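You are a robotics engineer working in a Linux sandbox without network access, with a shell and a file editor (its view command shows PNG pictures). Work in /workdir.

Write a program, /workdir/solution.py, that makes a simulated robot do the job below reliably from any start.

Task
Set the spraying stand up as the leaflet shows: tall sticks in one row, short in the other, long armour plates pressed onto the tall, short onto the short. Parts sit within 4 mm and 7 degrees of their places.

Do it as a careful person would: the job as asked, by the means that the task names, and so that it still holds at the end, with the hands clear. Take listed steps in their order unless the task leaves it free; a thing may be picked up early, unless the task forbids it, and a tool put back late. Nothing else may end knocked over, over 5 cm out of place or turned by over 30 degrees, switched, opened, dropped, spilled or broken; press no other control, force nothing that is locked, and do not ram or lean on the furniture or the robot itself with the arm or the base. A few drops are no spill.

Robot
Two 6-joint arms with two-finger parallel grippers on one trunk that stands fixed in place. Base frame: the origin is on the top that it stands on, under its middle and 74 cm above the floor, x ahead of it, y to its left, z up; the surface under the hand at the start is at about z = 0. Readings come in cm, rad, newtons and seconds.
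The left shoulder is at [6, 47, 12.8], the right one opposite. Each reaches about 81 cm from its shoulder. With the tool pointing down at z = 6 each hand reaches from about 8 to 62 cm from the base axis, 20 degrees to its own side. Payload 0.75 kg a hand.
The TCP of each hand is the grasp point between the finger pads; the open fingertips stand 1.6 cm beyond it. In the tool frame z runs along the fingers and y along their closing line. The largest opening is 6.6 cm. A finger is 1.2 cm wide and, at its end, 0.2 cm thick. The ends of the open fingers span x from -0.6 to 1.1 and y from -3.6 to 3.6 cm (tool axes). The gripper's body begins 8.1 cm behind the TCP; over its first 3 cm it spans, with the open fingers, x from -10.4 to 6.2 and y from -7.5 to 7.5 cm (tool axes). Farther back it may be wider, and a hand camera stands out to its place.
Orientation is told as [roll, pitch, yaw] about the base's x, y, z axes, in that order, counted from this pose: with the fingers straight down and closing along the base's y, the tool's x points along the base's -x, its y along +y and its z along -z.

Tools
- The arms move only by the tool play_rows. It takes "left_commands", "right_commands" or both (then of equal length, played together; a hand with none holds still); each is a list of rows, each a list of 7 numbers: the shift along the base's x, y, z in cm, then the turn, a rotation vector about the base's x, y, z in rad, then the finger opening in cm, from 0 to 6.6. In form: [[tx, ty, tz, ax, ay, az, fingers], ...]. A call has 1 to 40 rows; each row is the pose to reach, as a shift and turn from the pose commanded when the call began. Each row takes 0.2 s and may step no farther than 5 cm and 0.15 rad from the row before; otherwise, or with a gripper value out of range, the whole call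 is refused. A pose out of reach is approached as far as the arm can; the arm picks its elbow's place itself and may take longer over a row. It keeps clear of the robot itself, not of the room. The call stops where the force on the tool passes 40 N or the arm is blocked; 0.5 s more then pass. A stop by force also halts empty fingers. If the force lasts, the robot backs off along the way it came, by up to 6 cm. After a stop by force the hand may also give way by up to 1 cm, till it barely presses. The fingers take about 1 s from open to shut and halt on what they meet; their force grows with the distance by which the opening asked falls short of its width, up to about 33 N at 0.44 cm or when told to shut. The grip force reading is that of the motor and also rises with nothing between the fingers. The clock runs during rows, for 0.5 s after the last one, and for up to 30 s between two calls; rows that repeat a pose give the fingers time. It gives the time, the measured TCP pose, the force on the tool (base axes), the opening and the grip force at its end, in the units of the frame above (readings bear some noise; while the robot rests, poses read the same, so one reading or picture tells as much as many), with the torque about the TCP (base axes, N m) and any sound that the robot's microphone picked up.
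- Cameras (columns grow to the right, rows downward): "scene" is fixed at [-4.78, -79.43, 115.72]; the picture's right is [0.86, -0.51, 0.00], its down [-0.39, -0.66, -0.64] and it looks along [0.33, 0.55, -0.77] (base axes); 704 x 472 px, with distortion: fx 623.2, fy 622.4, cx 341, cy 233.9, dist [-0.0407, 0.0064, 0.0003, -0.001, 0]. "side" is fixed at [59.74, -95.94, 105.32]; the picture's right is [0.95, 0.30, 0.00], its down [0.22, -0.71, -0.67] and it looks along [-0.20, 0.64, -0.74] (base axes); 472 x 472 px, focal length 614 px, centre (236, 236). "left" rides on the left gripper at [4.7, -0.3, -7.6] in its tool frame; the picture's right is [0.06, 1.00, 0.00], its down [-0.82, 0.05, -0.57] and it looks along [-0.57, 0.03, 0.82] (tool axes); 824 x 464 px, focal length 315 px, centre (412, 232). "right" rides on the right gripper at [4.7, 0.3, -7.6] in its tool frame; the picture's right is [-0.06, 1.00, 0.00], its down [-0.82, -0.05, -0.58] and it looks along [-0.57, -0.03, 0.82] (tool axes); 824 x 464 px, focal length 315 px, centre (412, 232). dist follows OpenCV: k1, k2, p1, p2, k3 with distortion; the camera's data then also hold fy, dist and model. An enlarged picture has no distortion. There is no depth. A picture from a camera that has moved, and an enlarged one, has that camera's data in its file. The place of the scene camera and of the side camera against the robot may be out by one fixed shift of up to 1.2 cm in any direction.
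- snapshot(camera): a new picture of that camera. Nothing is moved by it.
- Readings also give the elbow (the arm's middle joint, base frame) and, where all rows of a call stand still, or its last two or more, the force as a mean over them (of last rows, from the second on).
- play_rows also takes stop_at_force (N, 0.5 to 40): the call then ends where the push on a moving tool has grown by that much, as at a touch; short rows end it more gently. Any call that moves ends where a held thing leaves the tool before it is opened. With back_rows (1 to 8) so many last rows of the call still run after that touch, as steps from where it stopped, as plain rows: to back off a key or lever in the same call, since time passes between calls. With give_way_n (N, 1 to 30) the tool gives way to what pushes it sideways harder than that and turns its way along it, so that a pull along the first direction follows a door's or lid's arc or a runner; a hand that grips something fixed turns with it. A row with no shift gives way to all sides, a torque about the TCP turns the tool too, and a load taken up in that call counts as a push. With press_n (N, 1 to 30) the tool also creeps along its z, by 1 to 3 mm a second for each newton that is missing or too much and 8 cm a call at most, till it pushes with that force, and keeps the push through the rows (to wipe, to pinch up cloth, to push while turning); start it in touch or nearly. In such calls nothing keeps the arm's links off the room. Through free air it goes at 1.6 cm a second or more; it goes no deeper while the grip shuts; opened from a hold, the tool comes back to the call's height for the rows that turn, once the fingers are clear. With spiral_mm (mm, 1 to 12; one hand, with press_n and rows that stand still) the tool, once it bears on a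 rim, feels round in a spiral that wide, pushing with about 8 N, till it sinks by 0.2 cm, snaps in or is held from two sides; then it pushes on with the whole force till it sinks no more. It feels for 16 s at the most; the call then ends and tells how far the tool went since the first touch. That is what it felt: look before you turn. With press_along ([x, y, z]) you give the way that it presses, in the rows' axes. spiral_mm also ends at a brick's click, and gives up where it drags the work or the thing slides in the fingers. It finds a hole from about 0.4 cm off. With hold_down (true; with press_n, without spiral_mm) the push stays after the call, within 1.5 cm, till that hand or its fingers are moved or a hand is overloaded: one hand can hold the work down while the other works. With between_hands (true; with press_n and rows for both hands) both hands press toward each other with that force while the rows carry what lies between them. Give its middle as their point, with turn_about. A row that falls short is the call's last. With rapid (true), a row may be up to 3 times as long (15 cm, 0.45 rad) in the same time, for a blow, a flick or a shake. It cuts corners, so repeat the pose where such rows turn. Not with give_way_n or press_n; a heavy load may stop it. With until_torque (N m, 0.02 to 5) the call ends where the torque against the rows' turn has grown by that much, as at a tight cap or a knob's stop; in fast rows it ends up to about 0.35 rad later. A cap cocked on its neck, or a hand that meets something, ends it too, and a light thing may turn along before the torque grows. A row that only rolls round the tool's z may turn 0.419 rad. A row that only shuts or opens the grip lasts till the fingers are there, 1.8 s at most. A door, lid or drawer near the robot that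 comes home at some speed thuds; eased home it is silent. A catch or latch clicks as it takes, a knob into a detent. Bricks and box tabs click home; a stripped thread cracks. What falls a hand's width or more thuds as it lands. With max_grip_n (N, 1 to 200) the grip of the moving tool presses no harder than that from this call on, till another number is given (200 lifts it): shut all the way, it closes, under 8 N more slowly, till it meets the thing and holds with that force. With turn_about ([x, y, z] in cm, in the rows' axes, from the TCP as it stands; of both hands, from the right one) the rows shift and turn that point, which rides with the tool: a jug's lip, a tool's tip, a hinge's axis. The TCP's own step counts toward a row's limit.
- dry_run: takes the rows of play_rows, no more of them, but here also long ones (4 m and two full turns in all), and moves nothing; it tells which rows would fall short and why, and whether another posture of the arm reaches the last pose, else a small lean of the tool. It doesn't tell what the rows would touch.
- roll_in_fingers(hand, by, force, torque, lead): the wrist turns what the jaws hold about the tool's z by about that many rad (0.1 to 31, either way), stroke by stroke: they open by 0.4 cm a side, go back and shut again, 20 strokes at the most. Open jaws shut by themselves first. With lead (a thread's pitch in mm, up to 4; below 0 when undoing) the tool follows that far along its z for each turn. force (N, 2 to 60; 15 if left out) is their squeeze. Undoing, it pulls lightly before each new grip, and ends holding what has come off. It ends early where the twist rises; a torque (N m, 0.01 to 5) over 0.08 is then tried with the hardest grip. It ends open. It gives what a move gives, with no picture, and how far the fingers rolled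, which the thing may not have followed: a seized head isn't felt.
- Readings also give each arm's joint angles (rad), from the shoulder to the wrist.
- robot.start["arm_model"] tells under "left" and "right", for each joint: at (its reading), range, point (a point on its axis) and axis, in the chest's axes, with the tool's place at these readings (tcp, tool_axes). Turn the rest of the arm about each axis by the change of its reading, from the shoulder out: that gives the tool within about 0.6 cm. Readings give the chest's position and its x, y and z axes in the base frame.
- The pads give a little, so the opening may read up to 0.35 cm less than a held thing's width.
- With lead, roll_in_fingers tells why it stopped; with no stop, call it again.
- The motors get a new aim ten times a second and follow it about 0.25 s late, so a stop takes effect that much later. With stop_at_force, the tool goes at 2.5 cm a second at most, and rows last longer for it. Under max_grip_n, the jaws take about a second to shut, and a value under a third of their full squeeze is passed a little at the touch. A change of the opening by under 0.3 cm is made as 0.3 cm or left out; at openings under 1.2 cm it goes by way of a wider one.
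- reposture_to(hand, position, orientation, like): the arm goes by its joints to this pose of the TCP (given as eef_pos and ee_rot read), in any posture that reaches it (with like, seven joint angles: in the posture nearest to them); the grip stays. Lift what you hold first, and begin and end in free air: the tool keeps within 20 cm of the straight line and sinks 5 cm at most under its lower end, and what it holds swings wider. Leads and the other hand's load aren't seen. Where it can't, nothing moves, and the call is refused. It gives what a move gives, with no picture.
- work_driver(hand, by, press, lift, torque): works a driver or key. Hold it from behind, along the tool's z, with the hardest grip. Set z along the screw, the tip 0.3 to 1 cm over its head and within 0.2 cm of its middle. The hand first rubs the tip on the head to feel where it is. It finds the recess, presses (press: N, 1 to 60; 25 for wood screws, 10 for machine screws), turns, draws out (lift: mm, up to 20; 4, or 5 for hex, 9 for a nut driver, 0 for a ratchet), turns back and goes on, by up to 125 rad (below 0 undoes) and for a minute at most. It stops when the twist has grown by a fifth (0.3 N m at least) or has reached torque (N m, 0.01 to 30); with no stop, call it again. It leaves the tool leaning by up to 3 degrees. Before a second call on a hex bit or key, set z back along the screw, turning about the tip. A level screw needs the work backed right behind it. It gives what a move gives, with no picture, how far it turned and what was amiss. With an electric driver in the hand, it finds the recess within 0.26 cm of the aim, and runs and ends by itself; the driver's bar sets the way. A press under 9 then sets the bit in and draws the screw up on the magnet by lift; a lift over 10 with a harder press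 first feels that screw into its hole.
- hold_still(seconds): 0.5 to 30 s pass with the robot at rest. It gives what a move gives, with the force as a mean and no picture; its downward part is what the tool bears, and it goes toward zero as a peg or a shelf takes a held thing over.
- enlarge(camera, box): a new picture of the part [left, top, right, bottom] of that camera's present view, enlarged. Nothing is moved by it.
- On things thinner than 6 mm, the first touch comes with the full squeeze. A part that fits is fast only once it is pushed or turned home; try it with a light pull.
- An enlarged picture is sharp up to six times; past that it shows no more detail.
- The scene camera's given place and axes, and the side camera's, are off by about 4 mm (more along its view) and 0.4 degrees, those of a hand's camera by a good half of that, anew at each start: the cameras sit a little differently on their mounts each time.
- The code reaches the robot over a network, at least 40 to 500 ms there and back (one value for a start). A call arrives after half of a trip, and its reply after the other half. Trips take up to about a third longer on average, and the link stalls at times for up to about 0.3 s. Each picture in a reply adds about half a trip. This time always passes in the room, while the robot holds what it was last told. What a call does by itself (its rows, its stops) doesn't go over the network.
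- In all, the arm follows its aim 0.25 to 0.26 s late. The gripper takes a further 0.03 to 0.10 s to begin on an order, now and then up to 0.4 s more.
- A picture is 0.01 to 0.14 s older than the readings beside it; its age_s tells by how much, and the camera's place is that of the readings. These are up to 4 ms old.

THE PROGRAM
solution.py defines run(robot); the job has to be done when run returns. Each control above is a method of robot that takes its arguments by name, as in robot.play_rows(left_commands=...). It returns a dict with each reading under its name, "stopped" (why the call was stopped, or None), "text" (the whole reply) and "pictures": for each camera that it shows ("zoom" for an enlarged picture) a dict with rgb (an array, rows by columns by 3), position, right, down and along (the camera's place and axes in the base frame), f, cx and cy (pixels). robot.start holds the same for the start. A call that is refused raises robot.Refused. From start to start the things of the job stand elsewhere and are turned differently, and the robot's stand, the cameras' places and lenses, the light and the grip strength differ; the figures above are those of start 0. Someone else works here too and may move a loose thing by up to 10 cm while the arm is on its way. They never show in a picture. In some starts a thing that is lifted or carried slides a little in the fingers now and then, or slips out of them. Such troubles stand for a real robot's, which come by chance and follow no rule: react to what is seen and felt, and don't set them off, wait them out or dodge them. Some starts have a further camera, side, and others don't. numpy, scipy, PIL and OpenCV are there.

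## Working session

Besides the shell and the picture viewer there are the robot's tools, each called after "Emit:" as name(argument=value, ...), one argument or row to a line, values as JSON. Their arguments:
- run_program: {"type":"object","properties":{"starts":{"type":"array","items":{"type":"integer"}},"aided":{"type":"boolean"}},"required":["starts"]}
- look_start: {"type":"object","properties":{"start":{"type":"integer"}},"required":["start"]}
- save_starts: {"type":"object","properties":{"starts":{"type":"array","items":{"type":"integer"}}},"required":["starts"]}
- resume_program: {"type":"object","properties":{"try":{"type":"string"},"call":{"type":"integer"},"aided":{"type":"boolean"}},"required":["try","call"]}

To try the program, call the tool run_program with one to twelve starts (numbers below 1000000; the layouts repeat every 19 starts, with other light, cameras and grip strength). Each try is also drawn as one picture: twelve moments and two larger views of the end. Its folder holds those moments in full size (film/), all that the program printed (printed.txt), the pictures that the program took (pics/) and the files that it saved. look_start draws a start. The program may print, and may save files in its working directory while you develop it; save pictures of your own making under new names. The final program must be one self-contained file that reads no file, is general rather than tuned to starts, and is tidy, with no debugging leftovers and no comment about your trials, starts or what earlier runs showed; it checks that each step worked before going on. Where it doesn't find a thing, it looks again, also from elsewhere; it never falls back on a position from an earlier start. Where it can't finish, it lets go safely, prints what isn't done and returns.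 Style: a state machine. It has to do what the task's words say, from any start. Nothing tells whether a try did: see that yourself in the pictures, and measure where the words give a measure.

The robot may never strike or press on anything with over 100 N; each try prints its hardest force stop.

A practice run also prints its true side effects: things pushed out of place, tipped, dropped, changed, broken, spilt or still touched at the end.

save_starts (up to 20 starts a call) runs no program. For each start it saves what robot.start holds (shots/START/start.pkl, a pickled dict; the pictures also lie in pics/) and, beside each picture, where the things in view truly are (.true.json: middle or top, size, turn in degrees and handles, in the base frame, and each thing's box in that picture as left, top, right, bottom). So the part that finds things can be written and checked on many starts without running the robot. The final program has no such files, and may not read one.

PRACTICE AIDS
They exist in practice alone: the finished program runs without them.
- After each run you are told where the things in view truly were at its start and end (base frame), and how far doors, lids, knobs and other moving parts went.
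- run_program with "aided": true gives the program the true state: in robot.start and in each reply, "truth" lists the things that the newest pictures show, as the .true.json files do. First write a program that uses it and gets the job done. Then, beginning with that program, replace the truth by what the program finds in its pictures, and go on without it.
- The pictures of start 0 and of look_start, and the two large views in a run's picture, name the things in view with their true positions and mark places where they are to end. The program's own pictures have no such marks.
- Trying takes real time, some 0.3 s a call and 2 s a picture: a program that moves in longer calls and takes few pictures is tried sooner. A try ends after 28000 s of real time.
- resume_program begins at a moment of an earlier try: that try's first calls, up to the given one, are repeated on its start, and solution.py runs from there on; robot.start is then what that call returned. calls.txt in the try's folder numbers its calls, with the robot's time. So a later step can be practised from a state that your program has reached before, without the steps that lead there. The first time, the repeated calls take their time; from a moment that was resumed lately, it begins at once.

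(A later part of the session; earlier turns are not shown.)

```bash
cd /workdir && dev/build.sh && wc -l solution.py && cat src/90_job.py
```

```text
2750 solution.py
# -------------------------------------------------------- the state machine

class State(enum.Enum):
    ORIENT = "calibrate the arms and find the fixtures"
    CHOOSE = "decide which part goes where next"
    SEARCH = "look for parts that are not accounted for"
    SHOVE = "push a lying stick to where the hand has room"
    APPROACH = "hover over the part and measure it"
    GRIP = "close the fingers on the part"
    CARRY = "bring the part over its place"
    ALIGN = "line the part up just above its place"
    INSERT = "put a stick into its hole"
    PRESS = "press a plate onto its stick"
    SET_DOWN = "lay a part on the mat"
    LAY_ASIDE = "get rid of a part that is held badly"
    RELEASE = "let go and draw back"
    CHECK = "see that the part is where it was put"
    THUMB = "press a stiff plate home with the shut fingers"
    TURN = "turn a mounted plate into line"
    INSPECT = "look over the whole stand"
    RECOVER = "get clear after a step went wrong"
    FINISH = "park the arms and report"


class Job:
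    # Tool poses for the first looks, for the left arm: offset from the mat's middle, yaw and lean in degrees.
    SURVEY = [((0, 37, 25), -90, -10), ((-8, 25, 22), 0, -15), ((-10, 20, 20), -180, -5),
              ((4, 17, 20), -70, 5), ((-6, 22, 17), -45, 20), ((6, 32, 20), 40, 0)]
    MAX_TROUBLES, MAX_SEARCHES, MAX_INSPECTIONS, MAX_STATES = 40, 14, 16, 1200
    MAX_FAILURES = 5
    MAX_TOUCH_UPS = {State.THUMB: 3, State.TURN: 12}
    MAX_SHOVES = 8
    SKEW_TOLERANCE = 3.5 * DEG

    def __init__(self, robot):
        self.robot = robot
        self.random = np.random.default_rng(0)
        self.balance = {name: white_balance(picture["rgb"]) for name, picture in robot.start["pictures"].items()}
        self.world = self.locator = self.arm = None
        self.leg = self.hold = self.place = self.goal = None
        self.twist, self.opening = np.eye(4), WIDE_OPEN
        self.troubles = self.searches = self.shoves = self.inspections = 0
        self.cleared, self.inspected, self.touch_ups = set(), set(), collections.Counter()

    def run(self):
        state = State.ORIENT
        for _ in range(self.MAX_STATES):
            state = self.step(state)
            if state is State.FINISH or self.troubles > self.MAX_TROUBLES:
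                break
        if self.hold:
            self.step(State.LAY_ASIDE)
        self.step(State.FINISH)

    def step(self, state):
        try:
            return getattr(self, state.name.lower())()
        except (Trouble, ValueError, self.robot.Refused) as trouble:
            print(f"Could not {state.value}: {trouble}")
            self.troubles += 1
            return State.FINISH if state is State.ORIENT else State.RECOVER

    # Looking and moving

    def look(self):
        name = self.arm.name
        picture = self.robot.snapshot(camera=name)["pictures"][name]
        if self.balance[name] is None:
            self.balance[name] = white_balance(picture["rgb"])
        view = View(picture, next(cast for cast in (self.balance[name], *self.balance.values()) if cast is not None))
        view.marks = self.locator.locate(self.arm, view)
        return view

    def try_travel(self, T, opening=None):
        """Takes the tool to the pose T, if there is a free way; empty fingers open so far."""
        arm = self.arm
        balls = self.hold.balls() if self.hold else hand_balls(max(arm.opening, opening))
        waypoints = Room(self.world, arm).path(arm.joints_for(T), balls)
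        if waypoints is not None:
            arm.grip = arm.grip if self.hold else opening
            arm.move(waypoints)
        return waypoints is not None

    def travel(self, T, opening=None):
        if not self.try_travel(T, opening):
            raise Trouble(f"there is no free way for the {self.arm.name} arm")

    def park(self):
        self.travel(pose(self.arm.kin.shoulder + (27, 0, 11), tool_rotation(0, 10 * DEG)), self.arm.grip)

    def use(self, arm):
        """Makes this arm the one at work; the other one waits at its own side."""
        if self.arm not in (None, arm):
            self.park()
        self.arm = arm

    def look_at(self, points, weights):
        vantage = find_vantage(self.world, points, weights, self.arm, self.random)
        if vantage is None:
            raise Trouble("no arm can get a view")
        self.use(vantage[0])
        self.travel(vantage[1], WIDE_OPEN)
        return self.look()

    def seek_mat(self):
        """Seeks the mat with the fixed cameras and, failing that, with those on the hands and in new pictures."""
        pictures = dict(self.robot.start["pictures"])
        for cameras in 2 * [("scene", "side"), ("left", "right")]:
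            names = [name for name in cameras if self.balance.get(name) is not None]
            mat = find_mat([View(pictures[name], self.balance[name]) for name in names]) if names else None
            if mat is not None:
                return mat
            pictures.update({name: self.robot.snapshot(camera=name)["pictures"][name] for name in names})
        raise Trouble("the mat does not show")

    def survey(self, arm, jitter):
        self.use(arm)
        views = []
        for shift, yaw, lean in self.SURVEY:
            position = self.world.mat[:3, 3] + np.multiply(shift, (1, arm.side, 1))
            position[:2] += self.random.uniform(-jitter, jitter, 2)
            self.travel(pose(position, tool_rotation(yaw * arm.side * DEG, lean * DEG)), WIDE_OPEN)
            views.append(self.look())
        return [view for view in views if view.marks]

    def find_fixtures(self, views):
        """Seeks the stand, the racks and the leaflet in these views; tells whether stand and racks are known now."""
        world = self.world
        if not self.locator.stand_known:
            stand = find_stand(views, world.mat)
            if stand is None:
                return False
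            world.calibration.x[:3], self.locator.stand_known = stand, True
        for kind in (TALL_STICK, SHORT_STICK):
            rack = None if kind in world.racks else find_rack(views, world.mat, kind)
            if rack is not None:
                world.add_rack(kind, rack, views)
        world.leaflet = find_leaflet(views, world.mat)
        return len(world.racks) == 2

    def measure_hold(self, strict=True):
        """Looks how the part sits in the fingers; unless strict, it is enough that they feel it."""
        view = self.look()
        if self.hold.lost or (not self.hold.measure(view, self.world) and strict):
            raise Trouble(f"the {self.hold.kind.name} does not show in the fingers")
        return view

    def place_pose(self):
        """The pose in which the held part is to be let go."""
        return (self.world.seat(*self.place.mount) if self.place.mount else self.place.T) @ self.twist

    def over_place(self, height):
        """The point so far above where the held part's foot is to end."""
        return apply(self.place_pose(), (height - self.hold.kind.half[2]) * EZ)

    def miss(self):
        """How far the held part's foot is beside its place, and how far above it."""
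        gap = apply(self.arm.tool, self.hold.foot) - self.over_place(0)
        return np.linalg.norm(gap[:2]), gap[2]

    def check_on_pin(self):
        """Looks whether the held plate sits squarely on its stick."""
        hold = self.hold
        self.world.scan(self.measure_hold())
        if self.miss()[1] < -0.4:
            self.world.strike_off((hold.kind.stick, self.place.mount[1]))
        if not self.world.is_ready(hold.kind, self.place):
            raise Trouble(f"the {hold.kind.name} finds no stick under it")
        if not is_near(self.arm.tool @ hold.T, self.place_pose(), 0.5, 10 * DEG):
            raise Trouble(f"the {hold.kind.name} does not go onto its pin")

    def bring_over(self, place):
        """Carries the held part over this place, if that is ready for it and in reach."""
        hold, room = self.hold, Room(self.world, self.arm)
        grasps = Grasps([(inv(hold.T), hold.width, 0.0, hold.firm)])
        reach = Reach([room], hold.kind, place, grasps, (0,) if place.mount or place.in_hole else hold.kind.SETTLING)
        reach.check(0, 0)
        if np.isinf(reach.best[0, 0]) or not self.world.is_ready(hold.kind, place):
            return False
        chosen, self.opening = reach.choices[0, 0]
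        self.place, self.twist = place, inv(place.T) @ chosen
        return self.try_travel(shifted(chosen @ inv(hold.T), LIFT * EZ))

    def reach_mounted(self, T):
        """Hovers over the mounted plate in question as if it had the pose T; returns the leg that grips it so."""
        part = self.world.mounted[self.place.mount]
        self.inspected.clear()
        self.leg = leg = find_handle(self.world, part, Place(T, in_hole=True))
        if leg is None:
            raise Trouble(f"the {part.kind.name} is out of reach")
        self.use(leg.arm)
        self.travel(backed(T @ leg.grasp, BACK_OFF), leg.opening)
        self.look()
        return leg

    # Choosing

    def blocked_later(self):
        """A leg that moves a plate from where the growing rows would wall it in, or None."""
        world, later = self.world, copy.copy(self.world)
        stand = Solids([(world.calibration.stand, (*STAND_HALF, STAND_TOP))])
        for part in world.loose:
            kind, earlier = part.kind, list(STEPS)[:list(STEPS).index(part.kind)]
            pending = {place.mount: Part(other, place.T) for other in earlier for place in world.open_places(other)}
            if isinstance(kind, Stick) or not pending or part in self.cleared or stand.distance(part.centre) > 5.9:
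                continue
            later.loose = [other for other in world.loose if other.kind not in earlier]
            later.mounted = {**world.mounted, **pending}
            now, then = (Planner(state, kind, [part]).route(state.resting_places(kind), direct=True)
                         for state in (world, later))
            if now and (then is None or then.cost > now.cost + 1.5) and part.failures < 3:
                return Planner(world, kind, [part]).route(world.resting_places(kind, upright=True)) or now
            self.cleared.add(part)
        return None

    def next_leg(self, kind):
        """The next leg towards the place that is begun or, else, the one that is hardest to fill."""
        world = self.world
        parts = [part for part in world.loose if part.kind is kind and part.failures < self.MAX_FAILURES]
        planner = Planner(world, kind, parts)
        places = [place for place in world.open_places(kind) if world.is_free(kind, place.T)]
        for choice in ([place for place in places if place.mount == self.goal], places):
            routes = [(leg, place) for place in choice for leg in [planner.route([place])] if leg]
            if routes:
                leg, place = max(routes, key=lambda route: route[0].cost)
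                self.goal = place.mount
                return leg
        for part in world.loose:
            if not all(world.is_free(kind, place.T, only=part) for place in world.open_places(kind)):
                return Planner(world, part.kind, [part]).route(world.resting_places(part.kind))
        return None

    def stuck_stick(self):
        """A lying stick that can be pushed along, or None."""
        return next((part for part in self.world.loose if isinstance(part.kind, Stick) and not part.upright
                     and find_shove(self.world, part)), None)

    def touch_up(self):
        """The state that sets right a mounted plate which is not home or not in line, or None."""
        for mount, part in self.world.mounted.items():
            needs = {State.THUMB: not part.home, State.TURN: abs(self.world.skew(mount)) > self.SKEW_TOLERANCE}
            for state, most in self.MAX_TOUCH_UPS.items():
                if isinstance(part.kind, Plate) and needs[state] and self.touch_ups[part, state] < most:
                    self.touch_ups[part, state] += 1
                    self.place = Place(self.world.seat(*mount), mount=mount)
                    return state
        return None

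    # States

    def orient(self):
        mat = self.seek_mat()
        calibration = Calibration(("left", "right"), np.r_[mat[:2, 3], 0])
        arms = [Arm(self.robot, name, calibration) for name in ("left", "right")]
        self.world, self.locator, self.arm = World(calibration, mat, arms), Locator(calibration, mat, arms), arms[1]
        views = {arm: [] for arm in arms}
        for turn, arm in enumerate(3 * arms):
            views[arm] = views[arm][-3:] + self.survey(arm, 3.0 * (turn > 1))
            seen = sum(views.values(), [])
            if min(map(len, views.values())) >= 3 and self.find_fixtures(seen):
                self.world.suspect()
                for view in seen:
                    self.world.scan(view)
                return State.CHOOSE
        raise Trouble("the stand or a rack of sticks does not show")

    def choose(self):
        world, self.leg = self.world, None
        kind = next((kind for kind in STEPS if world.open_places(kind)), None)
        state = self.touch_up()
        if state or kind is None:
            return state or State.INSPECT
        if any(world.missing(kind) > 0 for kind in STEPS) and self.searches < self.MAX_SEARCHES:
            return State.SEARCH
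        self.leg = self.blocked_later() or self.next_leg(kind)
        if self.leg:
            return State.APPROACH
        if self.shoves < self.MAX_SHOVES and self.stuck_stick():
            return State.SHOVE
        self.searches, self.troubles = 0, self.troubles + 5
        world.loose = [part for part in world.loose if part.kind.colour != kind.colour]
        world.suspect()
        raise Trouble(f"no {kind.name} is in sight and in reach")

    def search(self):
        world = self.world
        self.searches += 1
        doubtful = [part.centre + 0.7 * EZ for part in world.loose if isinstance(part.kind, Plate)
                    and part.best_scale < (17 if world.missing(part.kind) < 0 else 12)]
        world.scan(self.look_at(np.vstack([world.cells, *doubtful]), np.r_[world.unseen + 1e-6, [3.0] * len(doubtful)]))
        if all(world.missing(kind) <= 0 for kind in STEPS):
            self.searches = 0
        return State.CHOOSE

    def shove(self):
        world, part = self.world, self.stuck_stick()
        self.shoves += 1
        self.inspected.clear()
        arm, start, end = find_shove(world, part)
        self.use(arm)
        self.travel(backed(start, BACK_OFF), 0.0)
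        before = part.T
        if not world.study(part, self.look()):
            world.forget(part)
            raise Trouble(f"the {part.kind.name} does not show where it was")
        if is_near(before, part.T, 0.4, 5 * DEG):
            if arm.settle(start, TIPS) > 0.7:
                raise Trouble(f"the fingers do not get down behind the {part.kind.name}")
            self.searches = 0
            world.forget(part)
            arm.glide(end, speed=1.0)
            arm.glide(backed(arm.tool, BACK_OFF))
            world.scan(self.look())
        return State.CHOOSE

    def approach(self):
        leg, world = self.leg, self.world
        part, kind = leg.part, leg.part.kind
        part.failures += 0.4
        self.inspected.clear()
        self.use(leg.arm)
        for _ in range(3):
            hover = backed(part.T @ leg.grasp, BACK_OFF)
            self.travel(hover, leg.opening)
            view = self.look()
            if not world.study(part, view):
                world.forget(part)
                raise Trouble(f"the {kind.name} does not show where it was")
            world.scan(view)
            leg.opening = Room(world, self.arm, part).opening_for(part.T @ leg.grasp, leg.width)
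            if part not in world.loose or part.kind is not kind or leg.opening is None:
                break
            if is_near(hover, backed(part.T @ leg.grasp, BACK_OFF), 1.0, 8 * DEG):
                return State.GRIP
        return State.CHOOSE

    def grip(self):
        leg, arm, part = self.leg, self.arm, self.leg.part
        part.failures += 0.6
        arm.grip, before = leg.opening, part.T
        arm.glide(backed(part.T @ leg.grasp, 2.2))
        if not self.world.study(part, self.look()) or not is_near(before, part.T, 0.6, 10 * DEG):
            raise Trouble(f"the {part.kind.name} is not where it was")
        if arm.settle(part.T @ leg.grasp, Hold.PADS[:3, 3]) > 0.5:
            raise Trouble(f"the fingers do not get down to the {part.kind.name}")
        hold = Hold(arm, part, leg.width)
        arm.set_grip(0)
        if not leg.width - 0.45 < arm.opening < leg.width + 0.6:
            raise Trouble(f"the fingers closed to {arm.opening} cm on a {part.kind.name}")
        self.hold, self.place, self.twist = hold, leg.place, np.eye(4)
        self.world.loose.remove(part)
        if self.world.is_sunk(part.kind, part.T):
            arm.creep(hold.pinch, part.centre * [1, 1, 0] + (apply(arm.tool, hold.pinch)[2] + 1.2) * EZ, stride=0.65)
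        for tool in Room(self.world, arm).way_up(hold, part.centre[2] + LIFT - apply(arm.tool, hold.T[:3, 3])[2]):
            arm.glide(tool, speed=1.0)
        return State.CARRY

    def carry(self):
        hold, world, goal = self.hold, self.world, self.leg.place
        hold.attempts += 1
        if hold.attempts > 9:
            return State.LAY_ASIDE
        self.measure_hold(strict=False)
        places = [goal] + (world.open_places(hold.kind) if goal.mount else []) if hold.attempts <= 6 else []
        return State.ALIGN if any(map(self.bring_over, places + world.resting_places(hold.kind))) else State.LAY_ASIDE

    def align(self):
        hold, arm, place = self.hold, self.arm, self.place
        before = hold.T
        self.world.scan(self.measure_hold(strict=False))
        if not is_near(before, hold.T, 0.8, 8 * DEG) or not self.world.is_ready(hold.kind, place):
            return State.CARRY
        if not (place.mount or place.in_hole):
            return State.SET_DOWN
        if np.linalg.norm(offset(self.place_pose(), arm.tool @ hold.T)[3:]) > 2 * DEG or self.miss()[0] > 0.5:
            arm.glide(shifted(self.place_pose() @ inv(hold.T), (LIFT - 0.3) * EZ), speed=1.0)
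        stick = isinstance(hold.kind, Stick)
        arm.creep(hold.foot, self.over_place(0.4 + (Stick.PEG if stick else Stick.PIN)), stride=0.7)
        for _ in range(3):
            self.measure_hold()
            if self.miss()[0] < 0.17:
                return State.INSERT if stick else State.PRESS
            arm.trim(hold.foot, self.over_place(0))
        raise Trouble(f"the {hold.kind.name} does not come over its place")

    def insert(self):
        """The stick is led all the way in and set plumb, so that it neither falls nor springs when it is let go."""
        hold, arm = self.hold, self.arm
        self.world.calibration.loosen_stand()
        arm.creep(hold.foot, self.over_place(Stick.PEG - 0.8))
        self.measure_hold()
        aside, height = self.miss()
        if aside > 0.4 or height > Stick.PEG - 0.35:
            raise Trouble(f"the {hold.kind.name} misses its hole")
        target = self.over_place(np.linalg.norm(hold.pinch - hold.foot) - 0.05)
        arm.creep(hold.pinch, target)
        arm.trim(hold.pinch, target, tolerance=0.14)
        return State.RELEASE

    def press(self):
        hold, arm = self.hold, self.arm
        self.world.calibration.loosen_stand()
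        arm.creep(hold.foot, self.over_place(0))
        if not hold.snapped:
            self.check_on_pin()
            for _ in arm.push(hold.foot, self.over_place(0.25)[2], (6, 9, 12, 15, 18, 20, 22, 24, 26)):
                if hold.snapped or not -0.45 < self.miss()[1] < 0.65:
                    break
            arm.relax()
        if not hold.snapped:
            self.check_on_pin()
        hold.part.home = hold.snapped
        return State.RELEASE

    def set_down(self):
        self.arm.settle(shifted(self.place_pose() @ inv(self.hold.T), 0.08 * EZ), self.hold.T[:3, 3])
        return State.RELEASE

    def lay_aside(self):
        arm, hold = self.arm, self.hold
        tool = next((tool for tool in find_drops(self.world, hold) if self.try_travel(shifted(tool, LIFT * EZ))), None)
        self.look()
        if tool is None:
            below = [shifted(arm.tool, -depth * EZ) for depth in np.arange(0, 30, 0.2)]
            gaps = np.minimum(*Room(self.world, arm).gaps(arm.joints_for(below), hold.balls()))
            tool = below[np.argmin(gaps > 0.2)]
        arm.settle(tool, hold.T[:3, 3])
        arm.set_grip(arm.opening + 1.5)
        self.hold, self.searches = None, 0
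        self.world.suspect(apply(arm.tool, hold.T[:3, 3]))
        arm.glide(backed(arm.tool, BACK_OFF))
        self.world.scan(self.look())
        return State.CHOOSE

    def release(self):
        arm, part, place = self.arm, self.hold.part, self.place
        self.hold = self.leg = None
        part.T, part.sights, part.failures = place.T, [], 0
        if place.mount:
            self.world.mounted[place.mount] = part
        else:
            self.world.loose.append(part)
        arm.set_grip(self.opening)
        arm.glide(backed(arm.tool, BACK_OFF))
        return State.CHECK

    def check(self):
        view = self.look()
        if self.place.mount:
            self.world.verify(self.place.mount, view)
        self.world.scan(view)
        return State.CHOOSE

    def thumb(self):
        leg = self.reach_mounted(self.place.T)
        arm, part, seat, snaps = self.arm, leg.part, self.world.seat(*self.place.mount), self.arm.snaps
        arm.set_grip(0)
        tool, top = seat @ leg.grasp, apply(seat, part.kind.half * EZ)
        tip = min(finger_corners(0, 1, FINGER[:1])[::2], key=lambda corner: apply(tool, corner)[2])
        arm.glide(shifted(tool, top + 1.4 * EZ - apply(tool, tip)), speed=1.0)
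        arm.trim(tip, top)
        arm.creep(tip, top + 0.6 * EZ)
        if np.linalg.norm((apply(arm.tool, tip) - top)[:2]) > 0.35:
            raise Trouble(f"the fingers do not come over the {part.kind.name}")
        try:
            for _ in arm.push(tip, top[2] + 0.2, range(8, 37, 4)):
                if arm.snaps > snaps or apply(arm.tool, tip)[2] < top[2] - 0.6:
                    break
            arm.relax()
        finally:
            part.home = arm.snaps > snaps
        arm.glide(shifted(backed(arm.tool, BACK_OFF - 2), EZ))
        arm.set_grip(WIDE_OPEN)
        return State.CHECK

    def turn(self):
        """Fingers that shut on a plate's sides turn it, with its stick, into line with themselves."""
        mount = self.place.mount
        skew = self.world.skew(mount)
        twist = flat_pose(0, 0, skew - np.clip(skew, -20 * DEG, 20 * DEG))
        leg = self.reach_mounted(self.place.T @ twist)
        arm, aim = self.arm, self.world.seat(*mount) @ twist
        arm.glide(backed(aim @ leg.grasp, 2.2))
        if arm.settle(aim @ leg.grasp, Hold.PADS[:3, 3]) > 0.4:
            raise Trouble(f"the fingers do not get round the {leg.part.kind.name}")
        arm.set_grip(0)
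        arm.set_grip(leg.opening)
        leg.part.T = aim
        arm.glide(backed(arm.tool, BACK_OFF))
        return State.CHECK

    def inspect(self):
        world = self.world
        waiting = [mount for mount in world.mounted if isinstance(mount[0], Plate) and mount not in self.inspected]
        if not waiting or self.inspections >= self.MAX_INSPECTIONS:
            return State.FINISH
        self.inspections += 1
        tops = np.array([world.seat(*mount)[:3, 3] + 0.8 * EZ for mount in waiting])
        view = self.look_at(tops, np.ones(len(tops)))
        self.inspected.update(mount for mount in waiting if world.verify(mount, view))
        return State.CHOOSE

    def recover(self):
        arm, hold = self.arm, self.hold
        if hold and not hold.lost:
            aside, height = self.miss()
            if hold.snapped and self.place.mount and aside < 2 and height < 1:
                hold.part.home = True
                return State.RELEASE
            if aside < 2 and height < LIFT - 0.5:
                arm.creep(hold.foot, apply(arm.tool, hold.foot) + (LIFT - max(height, 0)) * EZ)
            return State.CARRY
        if hold:
            self.hold, self.searches = None, 0
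            self.world.suspect(arm.tool[:3, 3])
        elif self.leg:
            self.world.failed_grasps.append((self.leg.arm, self.leg.part.T @ self.leg.grasp))
        arm.set_grip(max(arm.opening + 1.0, 3.0))
        hemmed_in = np.minimum(*Room(self.world, arm).gaps(arm.q, hand_balls(arm.opening))) < 1.5
        if hemmed_in and arm.kin.comfort(arm.joints_for(backed(arm.tool, 4.0))) > 0:
            arm.glide(backed(arm.tool, 4.0))
        self.world.scan(self.look())
        return State.CHOOSE

    def finish(self):
        mounted = self.world.mounted if self.world else {}
        undone = [f"{kind.name} {hole % 4 + 1}" for kind, holes in STEPS.items() for hole in holes
                  if (kind, hole) not in mounted or (isinstance(kind, Plate) and not (
                      mounted[kind, hole].home and abs(self.world.skew((kind, hole))) < 7 * DEG))]
        print("Not done: " + ", ".join(undone) if undone else "The stand is set up.")
        if self.arm:
            self.park()
        return State.FINISH


def run(robot):
    Job(robot).run()
```

```bash
cd /workdir && cat src/70_plan.py
```

```text
# ----------------------------------------------------------------- planning

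BACK_OFF, LIFT = 5.0, 3.2
MARGINS, MARGIN_COSTS = (0.75, 0.4, 0.25), (0.0, 0.5, 2.0)


def corridor(tools):
    """Round each grasp: the poses that the open hand passes, then those of the laden one."""
    return np.array([tools, backed(tools, BACK_OFF / 2), backed(tools, BACK_OFF),
                     shifted(tools, LIFT / 2 * EZ), shifted(tools, LIFT * EZ)])


def cheapest_climb(costs):
    """The cells of a grid on the cheapest way from the middle of its first layer to anywhere in its last one."""
    cells = np.arange(costs.size).reshape(costs.shape)
    pairs = np.hstack([[np.delete(cells, end, axis).ravel() for end in (0, -1)] for axis in range(costs.ndim)])
    graph = coo_matrix((costs.ravel()[pairs].sum(0), pairs), shape=(costs.size, costs.size))
    totals, previous = dijkstra(graph, directed=False, indices=cells[0].size // 2, return_predecessors=True)
    way = [cells[-1].flat[totals[cells[-1]].argmin()]]
    while previous[way[0]] >= 0:
        way.insert(0, previous[way[0]])
    return way


class Room:
    """The free space round one arm."""

    def __init__(self, world, arm, without=None):
        self.arm = arm
        grounds = world.grounds()
        table, (mat, half) = grounds[:2]
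        self.floor = Solids([table, (mat, np.add(half, (0.25, 0.25, 0)))])
        self.things = Solids(grounds[2:] + world.fixtures() + world.part_boxes(without))
        self.parts, self.guards = Solids(world.part_boxes(without)), Solids(world.guards())

    def gaps(self, q, balls):
        """For each posture, how far these balls of the hand keep from the floor and from all else."""
        tools, joints = self.arm.bones(q)
        elbow, wrist = joints[..., 1:2, :], joints[..., 2:, :]
        centres, as_read = (balls[:, :3] @ T[..., :3, :3].swapaxes(-1, -2) + T[..., None, :3, 3]
                            for T in (tools, self.arm.kin.forward(q)))
        forearm = wrist + np.array([[0.2], [0.4], [0.6]]) * (elbow - wrist)
        jutting = (balls[:, 3] > 1) & (np.hypot(balls[:, 0], balls[:, 1]) > 4)
        own = np.linalg.norm(centres[..., jutting, None, :] - forearm[..., None, :, :], axis=-1).min(-1)
        own = np.minimum((own - balls[jutting, 3] - 2.5).min(-1),
                         (self.guards.distance(as_read) - balls[:, 3]).min(-1) + 0.7)
        others = np.minimum((self.things.distance(centres) - balls[:, 3]).min(-1),
                            self.things.distance(forearm).min(-1) - 3.5)
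        return (self.floor.distance(centres) - balls[:, 3]).min(-1), np.minimum(others, own)

    def strain(self, tools, widths):
        """What it costs the arm to take these grasps, as if nothing stood in the way; inf where it can't."""
        tilt = np.arccos(np.clip(-tools[..., 2, 2], -1, 1))
        use = tilt < 63 * DEG
        cost = np.full(use.shape, np.inf)
        if use.any():
            tips = np.vstack([finger_corners(0, side, FINGER[:1]) for side in (-1, 1)])
            spread = np.broadcast_to(widths, use.shape)[use, None, None] / 2 + MARGINS[1]
            tips = tips + spread * np.outer(np.repeat([-1, 1], 4), EY)
            tips = tips @ tools[use][:, :3, :3].swapaxes(1, 2) + tools[use][:, None, :3, 3]
            use[use] = self.floor.distance(tips).min(-1) > 0.06
        if use.any():
            q = self.arm.joints_for(corridor(tools[use])[::2])
            comfort = self.arm.kin.comfort(q).min(0)
            total = (1.5 * ramp(comfort, 0.35, 0.0) ** 2 + 0.15 * np.abs(q[0, :, 3]) + 0.1 * np.abs(q[0, :, 5])
                     + 2.5 * ramp(tilt[use], 22 * DEG, 63 * DEG) ** 2)
            cost[use] = np.where(comfort > 0.03, total, np.inf)
        return cost

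    def crowding(self, tools, width):
        """What the things near the hand add to the cost of these grasps, and how far to open for each."""
        def gap(q, opening):
            floor, others = self.gaps(q, hand_balls(opening))
            return np.minimum(np.where(floor > 0.03, 8 * floor, -1), others).min(0)

        q = self.arm.joints_for(corridor(tools))
        openings = np.minimum(width + 2 * np.array(MARGINS), WIDE_OPEN)
        gaps = np.minimum([gap(q[:3], opening) for opening in openings], gap(q[3:], width))
        costs = 2.5 * ramp(gaps, 1.4, 0.2) ** 2 + 24 * ramp(gaps, 0.25, -0.35) + np.c_[list(MARGIN_COSTS)]
        costs[~(gaps > -0.35)] = np.inf
        return costs.min(0), openings[costs.argmin(0)]

    def obscurity(self, tools, point):
        """From 0 to 1, how nearly other parts hide this point from the hand's camera while both come down."""
        line = point + np.linspace(0.25, 0.9, 12)[:, None, None] * ((tools @ self.arm.eye)[:, :3, 3] - point)
        return ramp(self.parts.distance(np.vstack([line + lift * EZ for lift in (0.8, 2.0)])).min(0), 0.6, 0.1)

    def opening_for(self, tool, width):
        """How far to open for this one grasp; None if it can't be taken."""
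        if np.isfinite(self.strain(tool[None], width)[0]):
            costs, openings = self.crowding(tool[None], width)
            if np.isfinite(costs[0]):
                return openings[0]
        return None

    def way_up(self, hold, rise):
        """Tool poses that lift a held part so far or, where other parts hem it in, thread it out past them."""
        tool, own, heights = self.arm.tool, hold.kind.balls, np.arange(0.75, 13, 0.5)
        column = apply(tool @ hold.T, own[:, :3]) + heights[:, None, None] * EZ
        rise = np.max(heights[(self.parts.distance(column) - own[:, 3]).min(1) < 0.8] + 1, initial=rise)

        def gaps(shifts):
            q = self.arm.joints_for([shifted(tool, shift) for shift in shifts])
            return np.where(self.arm.kin.comfort(q) > 0, self.gaps(q, hold.balls())[1], -1.0)

        straight = gaps(np.outer(heights[heights < rise + 1.5], EZ))
        if straight.min() > 0.2 and straight[-1] > 1:
            return [shifted(tool, rise * EZ)]
        grid = np.moveaxis(np.mgrid[0.75:rise + 0.5:0.5, -5:5.1:0.5, -5:5.1:0.5][[1, 2, 0]], 0, -1)
        costs = np.array([0.15 + np.exp(-6 * gaps(layer.reshape(-1, 3))) for layer in grid]).reshape(grid.shape[:3])
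        costs[-1] = 0.15 + 20 * (costs[-1] - 0.15)
        shifts = grid.reshape(-1, 3)[cheapest_climb(costs)][::-2][::-1]
        bends = np.flatnonzero(np.diff(shifts, 2, axis=0).any(1)) + 1
        return [shifted(tool, shift) for shift in shifts[[0, *bends, -1]]]

    def _leeway(self, waypoints, balls):
        """By how much a path keeps the distance that is asked of it, and its least distance."""
        pieces = [np.linspace(a, b, int(np.abs(b - a).max() / 0.015) + 2) for a, b in zip(waypoints, waypoints[1:])]
        q = np.vstack(pieces)
        floor, others = self.gaps(q, balls)
        gaps = np.minimum(floor, others)
        way = 8 * np.r_[0, np.cumsum(np.abs(np.diff(q, axis=0)).max(1))]
        asked = np.minimum(np.minimum(gaps[0] + way, gaps[-1] + way[-1] - way) - 0.25, 2.0)
        return (gaps - asked).min(), gaps.min() - min(gaps[0], gaps[-1], 0.8)

    def _detours(self, start, goal):
        """Joint waypoints between two postures: the plainest first, then some at random."""
        kin, random = self.arm.kin, np.random.default_rng(0)
        up = np.eye(6)[1] * kin.signs[1]
        lifts = sorted(itertools.product((0, 0.12, 0.25, 0.45), repeat=2), key=sum)
        drawn_in = kin.inverse(pose(kin.shoulder + (30, 0, 14), tool_rotation(0, 15 * DEG)))
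        ends = [np.r_[q[0], drawn_in[1:5], q[5]] for q in (start, goal)]
        yield from ([start + a * up, goal + b * up] for a, b in lifts)
        yield from ([start + a * up, *ends, goal + b * up] for a, b in lifts)
        for _ in range(300):
            shares = np.sort(random.uniform(-0.3, 1.3, (2, 6)).clip(0, 1), 0)
            vias = start + shares * (goal - start) + random.normal(0, 0.15, (2, 6)) + random.uniform(0, 0.4) * up
            if kin.comfort(vias).min() > 0.03:
                yield [start + random.uniform(0, 0.15) * up, *vias, goal + random.uniform(0, 0.15) * up]

    def path(self, goal, balls):
        """Joint waypoints from where the arm is to the posture goal, or None."""
        start, best = self.arm.q, (-np.inf, None)
        if self.arm.kin.comfort(goal) < 0:
            return None
        for count, detour in enumerate(self._detours(start, goal)):
            waypoints = [start, *detour, goal]
            leeway, least = self._leeway(waypoints, balls)
            if least > -0.3 and leeway > best[0]:
                best = leeway, [b for a, b in zip(waypoints, waypoints[1:]) if np.any(a != b)] or [goal]
            if best[0] >= -0.01 * max(count - 30, 0):
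                break
        return best[1]


class Reach:
    """What it costs each arm to hold a part with each grasp in one place; crowding is added when asked for."""
    UNCHECKED = 0.1

    def __init__(self, rooms, kind, place, grasps, settling=(0,)):
        self.rooms, self.place, self.grasps = rooms, place, grasps
        self.base = apply(place.T, kind.hull[:, 2].min() * EZ)
        poses, extras = [], []
        for roll in settling:
            tipped = place.T @ pose(rotation=rot(EX * roll))
            rise = (np.abs(tipped[2, :3]) - np.abs(place.T[2, :3])) @ kind.half
            poses += list(shifted(tipped, rise * EZ) @ kind.SYMMETRIES)
            extras += [0.8 * (roll != 0)] * len(kind.SYMMETRIES)
        self.poses = np.array(poses)
        self.tools = self.poses[:, None] @ grasps.tools
        self.costs = np.array([room.strain(self.tools, grasps.widths) for room in rooms]) + np.c_[extras]
        if place.in_hole or place.mount:
            self.costs[..., ~grasps.firm] = np.inf
        self.best = self.costs.min(1) + self.UNCHECKED
        self.choices = {}

    def shun(self, part, failed_grasps):
        """Makes a part dearer by its failures, and most of all the grasps like those that failed."""
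        self.costs += 1.5 * part.failures
        for arm, tool in failed_grasps:
            cosines = (np.einsum("...ij,ij->...", self.tools[..., :3, :3], tool[:3, :3]) - 1) / 2
            index = [room.arm for room in self.rooms].index(arm)
            near = ramp(np.linalg.norm(self.tools[..., :3, 3] - tool[:3, 3], axis=-1), 4.0, 2.0)
            self.costs[index] += 4 * near * ramp(np.arccos(cosines.clip(-1, 1)), 40 * DEG, 5 * DEG)
        self.best = self.costs.min(1) + self.UNCHECKED

    def check(self, arm, grasp):
        """Works out the true cost; tells whether it was known before."""
        if (arm, grasp) in self.choices:
            return True
        costs = self.costs[arm, :, grasp]
        order = np.argsort(costs)[:max(1, min(12, np.isfinite(costs).sum()))]
        self.best[arm, grasp], self.choices[arm, grasp] = np.inf, None
        if np.isfinite(costs[order[0]]):
            crowding, openings = self.rooms[arm].crowding(self.tools[order, grasp], self.grasps.widths[grasp])
            if self.place.in_hole or self.place.mount:
                crowding += 1.5 * self.rooms[arm].obscurity(self.tools[order, grasp], self.base)
            k = np.argmin(costs[order] + crowding)
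            self.best[arm, grasp] = costs[order[k]] + crowding[k]
            self.choices[arm, grasp] = self.poses[order[k]], openings[k]
        return False


@dataclass
class Leg:
    """One transfer of a part: by which arm and grasp (the tool in the part's axes), and where to."""
    cost: float
    arm: Arm
    part: Part
    grasp: np.ndarray
    width: float
    opening: float
    place: Place


class Planner:
    """Finds the cheapest way for parts of one kind to their places, by way of resting places if need be."""
    LEG_COST = 2.0

    def __init__(self, world, kind, parts):
        self.world, self.kind, self.arms = world, kind, world.arms
        self.rooms = [Room(world, arm) for arm in self.arms]
        self.sources = []
        for part in parts:
            rooms = [Room(world, arm, part) for arm in self.arms]
            self.sources.append(Reach(rooms, kind, Place(part.T, part=part), kind.grasps))
            self.sources[-1].shun(part, world.failed_grasps)
        self.stages = None

    def _stage(self):
        places = self.world.resting_places(self.kind)
        self.stages = [(Reach(self.rooms, self.kind, place, self.kind.grasps, self.kind.SETTLING),
                        Reach(self.rooms, self.kind, place, self.kind.grasps)) for place in places]

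    def _cheapest(self, goals, stages):
        """The cheapest chain of (reach, arm, grasp) by the costs as they are known so far, and its cost."""
        takes, puts = self.sources + [take for _, take in stages], goals + [put for put, _ in stages]
        take = np.array([reach.best for reach in takes]) + self.kind.grasps.costs + self.LEG_COST
        put = np.array([reach.best for reach in puts])
        to_go = np.r_[np.zeros(len(goals)), np.full(len(stages), np.inf)]
        for _ in range(4):
            held = put + to_go[:, None, None]
            totals = (take + held.min(0)).reshape(len(takes), -1)
            to_go[len(goals):] = totals[len(self.sources):].min(1)
        index = totals[:len(self.sources)].min(1).argmin()
        cost, chain = totals[index].min(), []
        while np.isfinite(cost):
            arm, grasp = np.unravel_index(totals[index].argmin(), put.shape[1:])
            target = held[:, arm, grasp].argmin()
            chain += [(takes[index], arm, grasp), (puts[target], arm, grasp)]
            if target < len(goals):
                break
            index = target - len(goals) + len(self.sources)
        return cost, chain

    def _settled(self, goals, stages):
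        while True:
            cost, chain = self._cheapest(goals, stages)
            if all([reach.check(arm, grasp) for reach, arm, grasp in chain]):
                return cost, chain

    def route(self, places, direct=False):
        """The first leg of the cheapest way to any of these places, or None."""
        if not self.sources or not places:
            return None
        goals = [Reach(self.rooms, self.kind, place, self.kind.grasps) for place in places]
        cost, chain = self._settled(goals, [])
        if cost > 2 * self.LEG_COST + 1 and not direct:
            if self.stages is None:
                self._stage()
            cost, chain = self._settled(goals, [stage for stage in self.stages
                                                if all(np.linalg.norm(stage[0].place.T[:2, 3] - place.T[:2, 3]) > 1
                                                       for place in places if place.mount)])
        if not chain:
            return None
        (source, arm, grasp), (target, _, _) = chain[:2]
        taken, opening = source.choices[arm, grasp]
        part, grasps = source.place.part, self.kind.grasps
        return Leg(cost, self.arms[arm], part, inv(part.T) @ taken @ grasps.tools[grasp],
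                   grasps.widths[grasp], opening, target.place)


def find_handle(world, part, place):
    """A leg that takes hold of a part as if it were in this place, or None."""
    grasps = part.kind.grasps
    reach = Reach([Room(world, arm, part) for arm in world.arms], part.kind, place, grasps)
    reach.shun(part, world.failed_grasps)
    while True:
        arm, grasp = np.unravel_index(np.argmin(reach.best + grasps.costs), reach.best.shape)
        if np.isinf(reach.best[arm, grasp]):
            return None
        if reach.check(arm, grasp):
            taken, opening = reach.choices[arm, grasp]
            return Leg(reach.best[arm, grasp], world.arms[arm], part, inv(place.T) @ taken @ grasps.tools[grasp],
                       grasps.widths[grasp], opening, place)


def strokes(world, part, heading, behind, length):
    """Ways for the shut fingers to start so far behind a part's middle and push it: cost, arm, first and last pose."""
    random, count = np.random.default_rng(0), 1500
    tilts = random.normal(0, 20 * DEG, (count, 3)) * [1, 1, 0]
    turns = rot(tilts) @ rot(np.outer(random.uniform(-np.pi, np.pi, count), EZ)) @ tool_rotation(0)
    asides, ups = random.uniform(-0.45, 0.45, count), random.uniform(-0.2, 0.45, count)
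    tips = part.centre - behind * heading + np.outer(asides, np.cross(EZ, heading)) + np.outer(ups, EZ)
    starts = np.array([pose(tip - R @ TIPS, R) for tip, R in zip(tips, turns)])
    ends = shifted(starts, length * heading)
    passed = np.array([shifted(starts, way * heading) for way in np.linspace(0, length, 5)]
                      + [backed(T, BACK_OFF * share) for T in (starts, ends) for share in (0.5, 1.0)])
    for arm in world.arms:
        q = arm.joints_for(passed)
        use = np.flatnonzero(arm.kin.comfort(q).min(0) > 0.05)
        if len(use):
            floor, others = Room(world, arm, part).gaps(q[:, use], hand_balls(0))
            gaps = np.minimum(np.where(floor > 0, 0.5 + 5 * floor, -1), others).min(0)
            costs = 3 * ramp(gaps, 1.2, 0.0) ** 2 + np.linalg.norm(tilts[use], axis=1) + 2 * ramp(ups[use], 0, 0.45)
            yield from ((cost, arm, starts[k], ends[k]) for cost, gap, k in zip(costs, gaps, use) if gap > 0.2)


def find_shove(world, part):
    """The stroke that best brings a lying stick to where it can be taken, or at least away from the stand; or None."""
    kind, axis, options = part.kind, unit(part.T[:3, 2] * [1, 1, 0]), []
    things = Solids(world.grounds()[2:] + world.part_boxes(part))
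    from_stand = part.centre - world.calibration.stand[:3, 3]
    pushes = [(axis, kind.half[2], 7.0), (axis, kind.half[2], 3.5), (np.cross(EZ, axis), kind.RADIUS, 1.1)]
    for (line, half, length), way in itertools.product(pushes, (-1, 1)):
        heading = way * line
        swept = apply(part.T, kind.balls[:, :3]) + np.linspace(0, length, 8)[:, None, None] * heading
        if things.distance(swept).min() < 0.1:
            continue
        within_reach = find_handle(world, part, Place(shifted(part.T, length * heading))) is not None
        gain = np.linalg.norm(from_stand + length * heading) - np.linalg.norm(from_stand)
        if within_reach or (gain > 0 and line is axis):
            options += [((not within_reach) * (4 - 0.4 * gain) + cost, stroke)
                        for cost, *stroke in strokes(world, part, heading, half + 0.9, length + 0.55)]
    return min(options, key=lambda option: option[0])[1] if options else None


def find_drops(world, hold):
    """Tool poses, the best first, that bring a part down on a free spot of the mat, however it is held."""
    turns = np.array([pose(rotation=tool_rotation(yaw * DEG, lean * DEG))
                      for yaw in range(0, 360, 30) for lean in range(-50, 51, 10)])
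    balls = hold.balls()
    lowest = (turns[:, 2, :3] @ balls[:, :3].T - balls[:, 3]).min(1)
    middles = turns[:, :3, :3] @ hold.T[:3, 3]
    room, drops = Room(world, hold.arm), []
    for spot in world.free_spots(hold.kind):
        tools = shifted(turns, np.c_[spot[:2] - middles[:, :2], MAT_TOP + 0.15 - lowest])
        costs = room.strain(tools, hold.width) + 3 * (middles[:, 2] - lowest)
        usable = np.flatnonzero(np.isfinite(costs))
        if len(usable):
            costs[usable] += room.crowding(tools[usable], hold.width)[0]
            drops += [(costs[k], tools[k]) for k in np.argsort(costs)[:3] if np.isfinite(costs[k])]
    return [tool for _, tool in sorted(drops, key=lambda drop: drop[0])]


def find_vantage(world, points, weights, at_work, random):
    """The arm and the tool pose from which most of these weighted points show, or None."""
    count, solids, best = 400, world.solids(), (0.0, None)
    targets = points[random.choice(len(points), count, p=weights / weights.sum())]
    tools = np.array([pose(target, tool_rotation(random.uniform(-np.pi, np.pi), random.uniform(-15, 40) * DEG))
                      for target in targets])
    for arm in world.arms:
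        camera = arm.camera_in_tool()
        aims = apply(camera, np.outer(random.uniform(16, 25, count), unit((0, -0.3, 1))))
        poses = shifted(tools, -np.einsum("nij,nj->ni", tools[:, :3, :3], aims))
        q = arm.joints_for(poses)
        use = arm.kin.comfort(q) > 0.1
        poses, q, cameras = poses[use], q[use], poses[use] @ camera
        x, y, z = np.moveaxis((points - cameras[:, None, :3, 3]) @ cameras[:, :3, :3], -1, 0)
        clear_of_fingers = (y < -0.15 * z) | (np.abs(x) < 0.28 * z)
        worth = weights * (np.abs(x) < 1.15 * z) * (np.abs(y) < 0.65 * z) * clear_of_fingers
        worth *= ramp(z, 55, 20) * steepness(cameras[:, None, :3, 3], points) ** 2
        worth *= (1 + 0.3 * (arm is at_work)) / (1 + 0.08 * np.abs(q - arm.q).max(-1, keepdims=True))
        ranking = np.argsort(-worth.sum(1))[:40]
        if len(ranking):
            roomy = np.minimum(*Room(world, arm).gaps(q[ranking], hand_balls(WIDE_OPEN))) > 1.8
            for k in ranking[roomy][:12]:
                eye = cameras[k, :3, 3]
                score = np.sum(worth[k] * (solids.hit(eye, points - eye) > 0.95))
                best = max(best, (score, (arm, poses[k])), key=lambda entry: entry[0])
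    return best[1]
```

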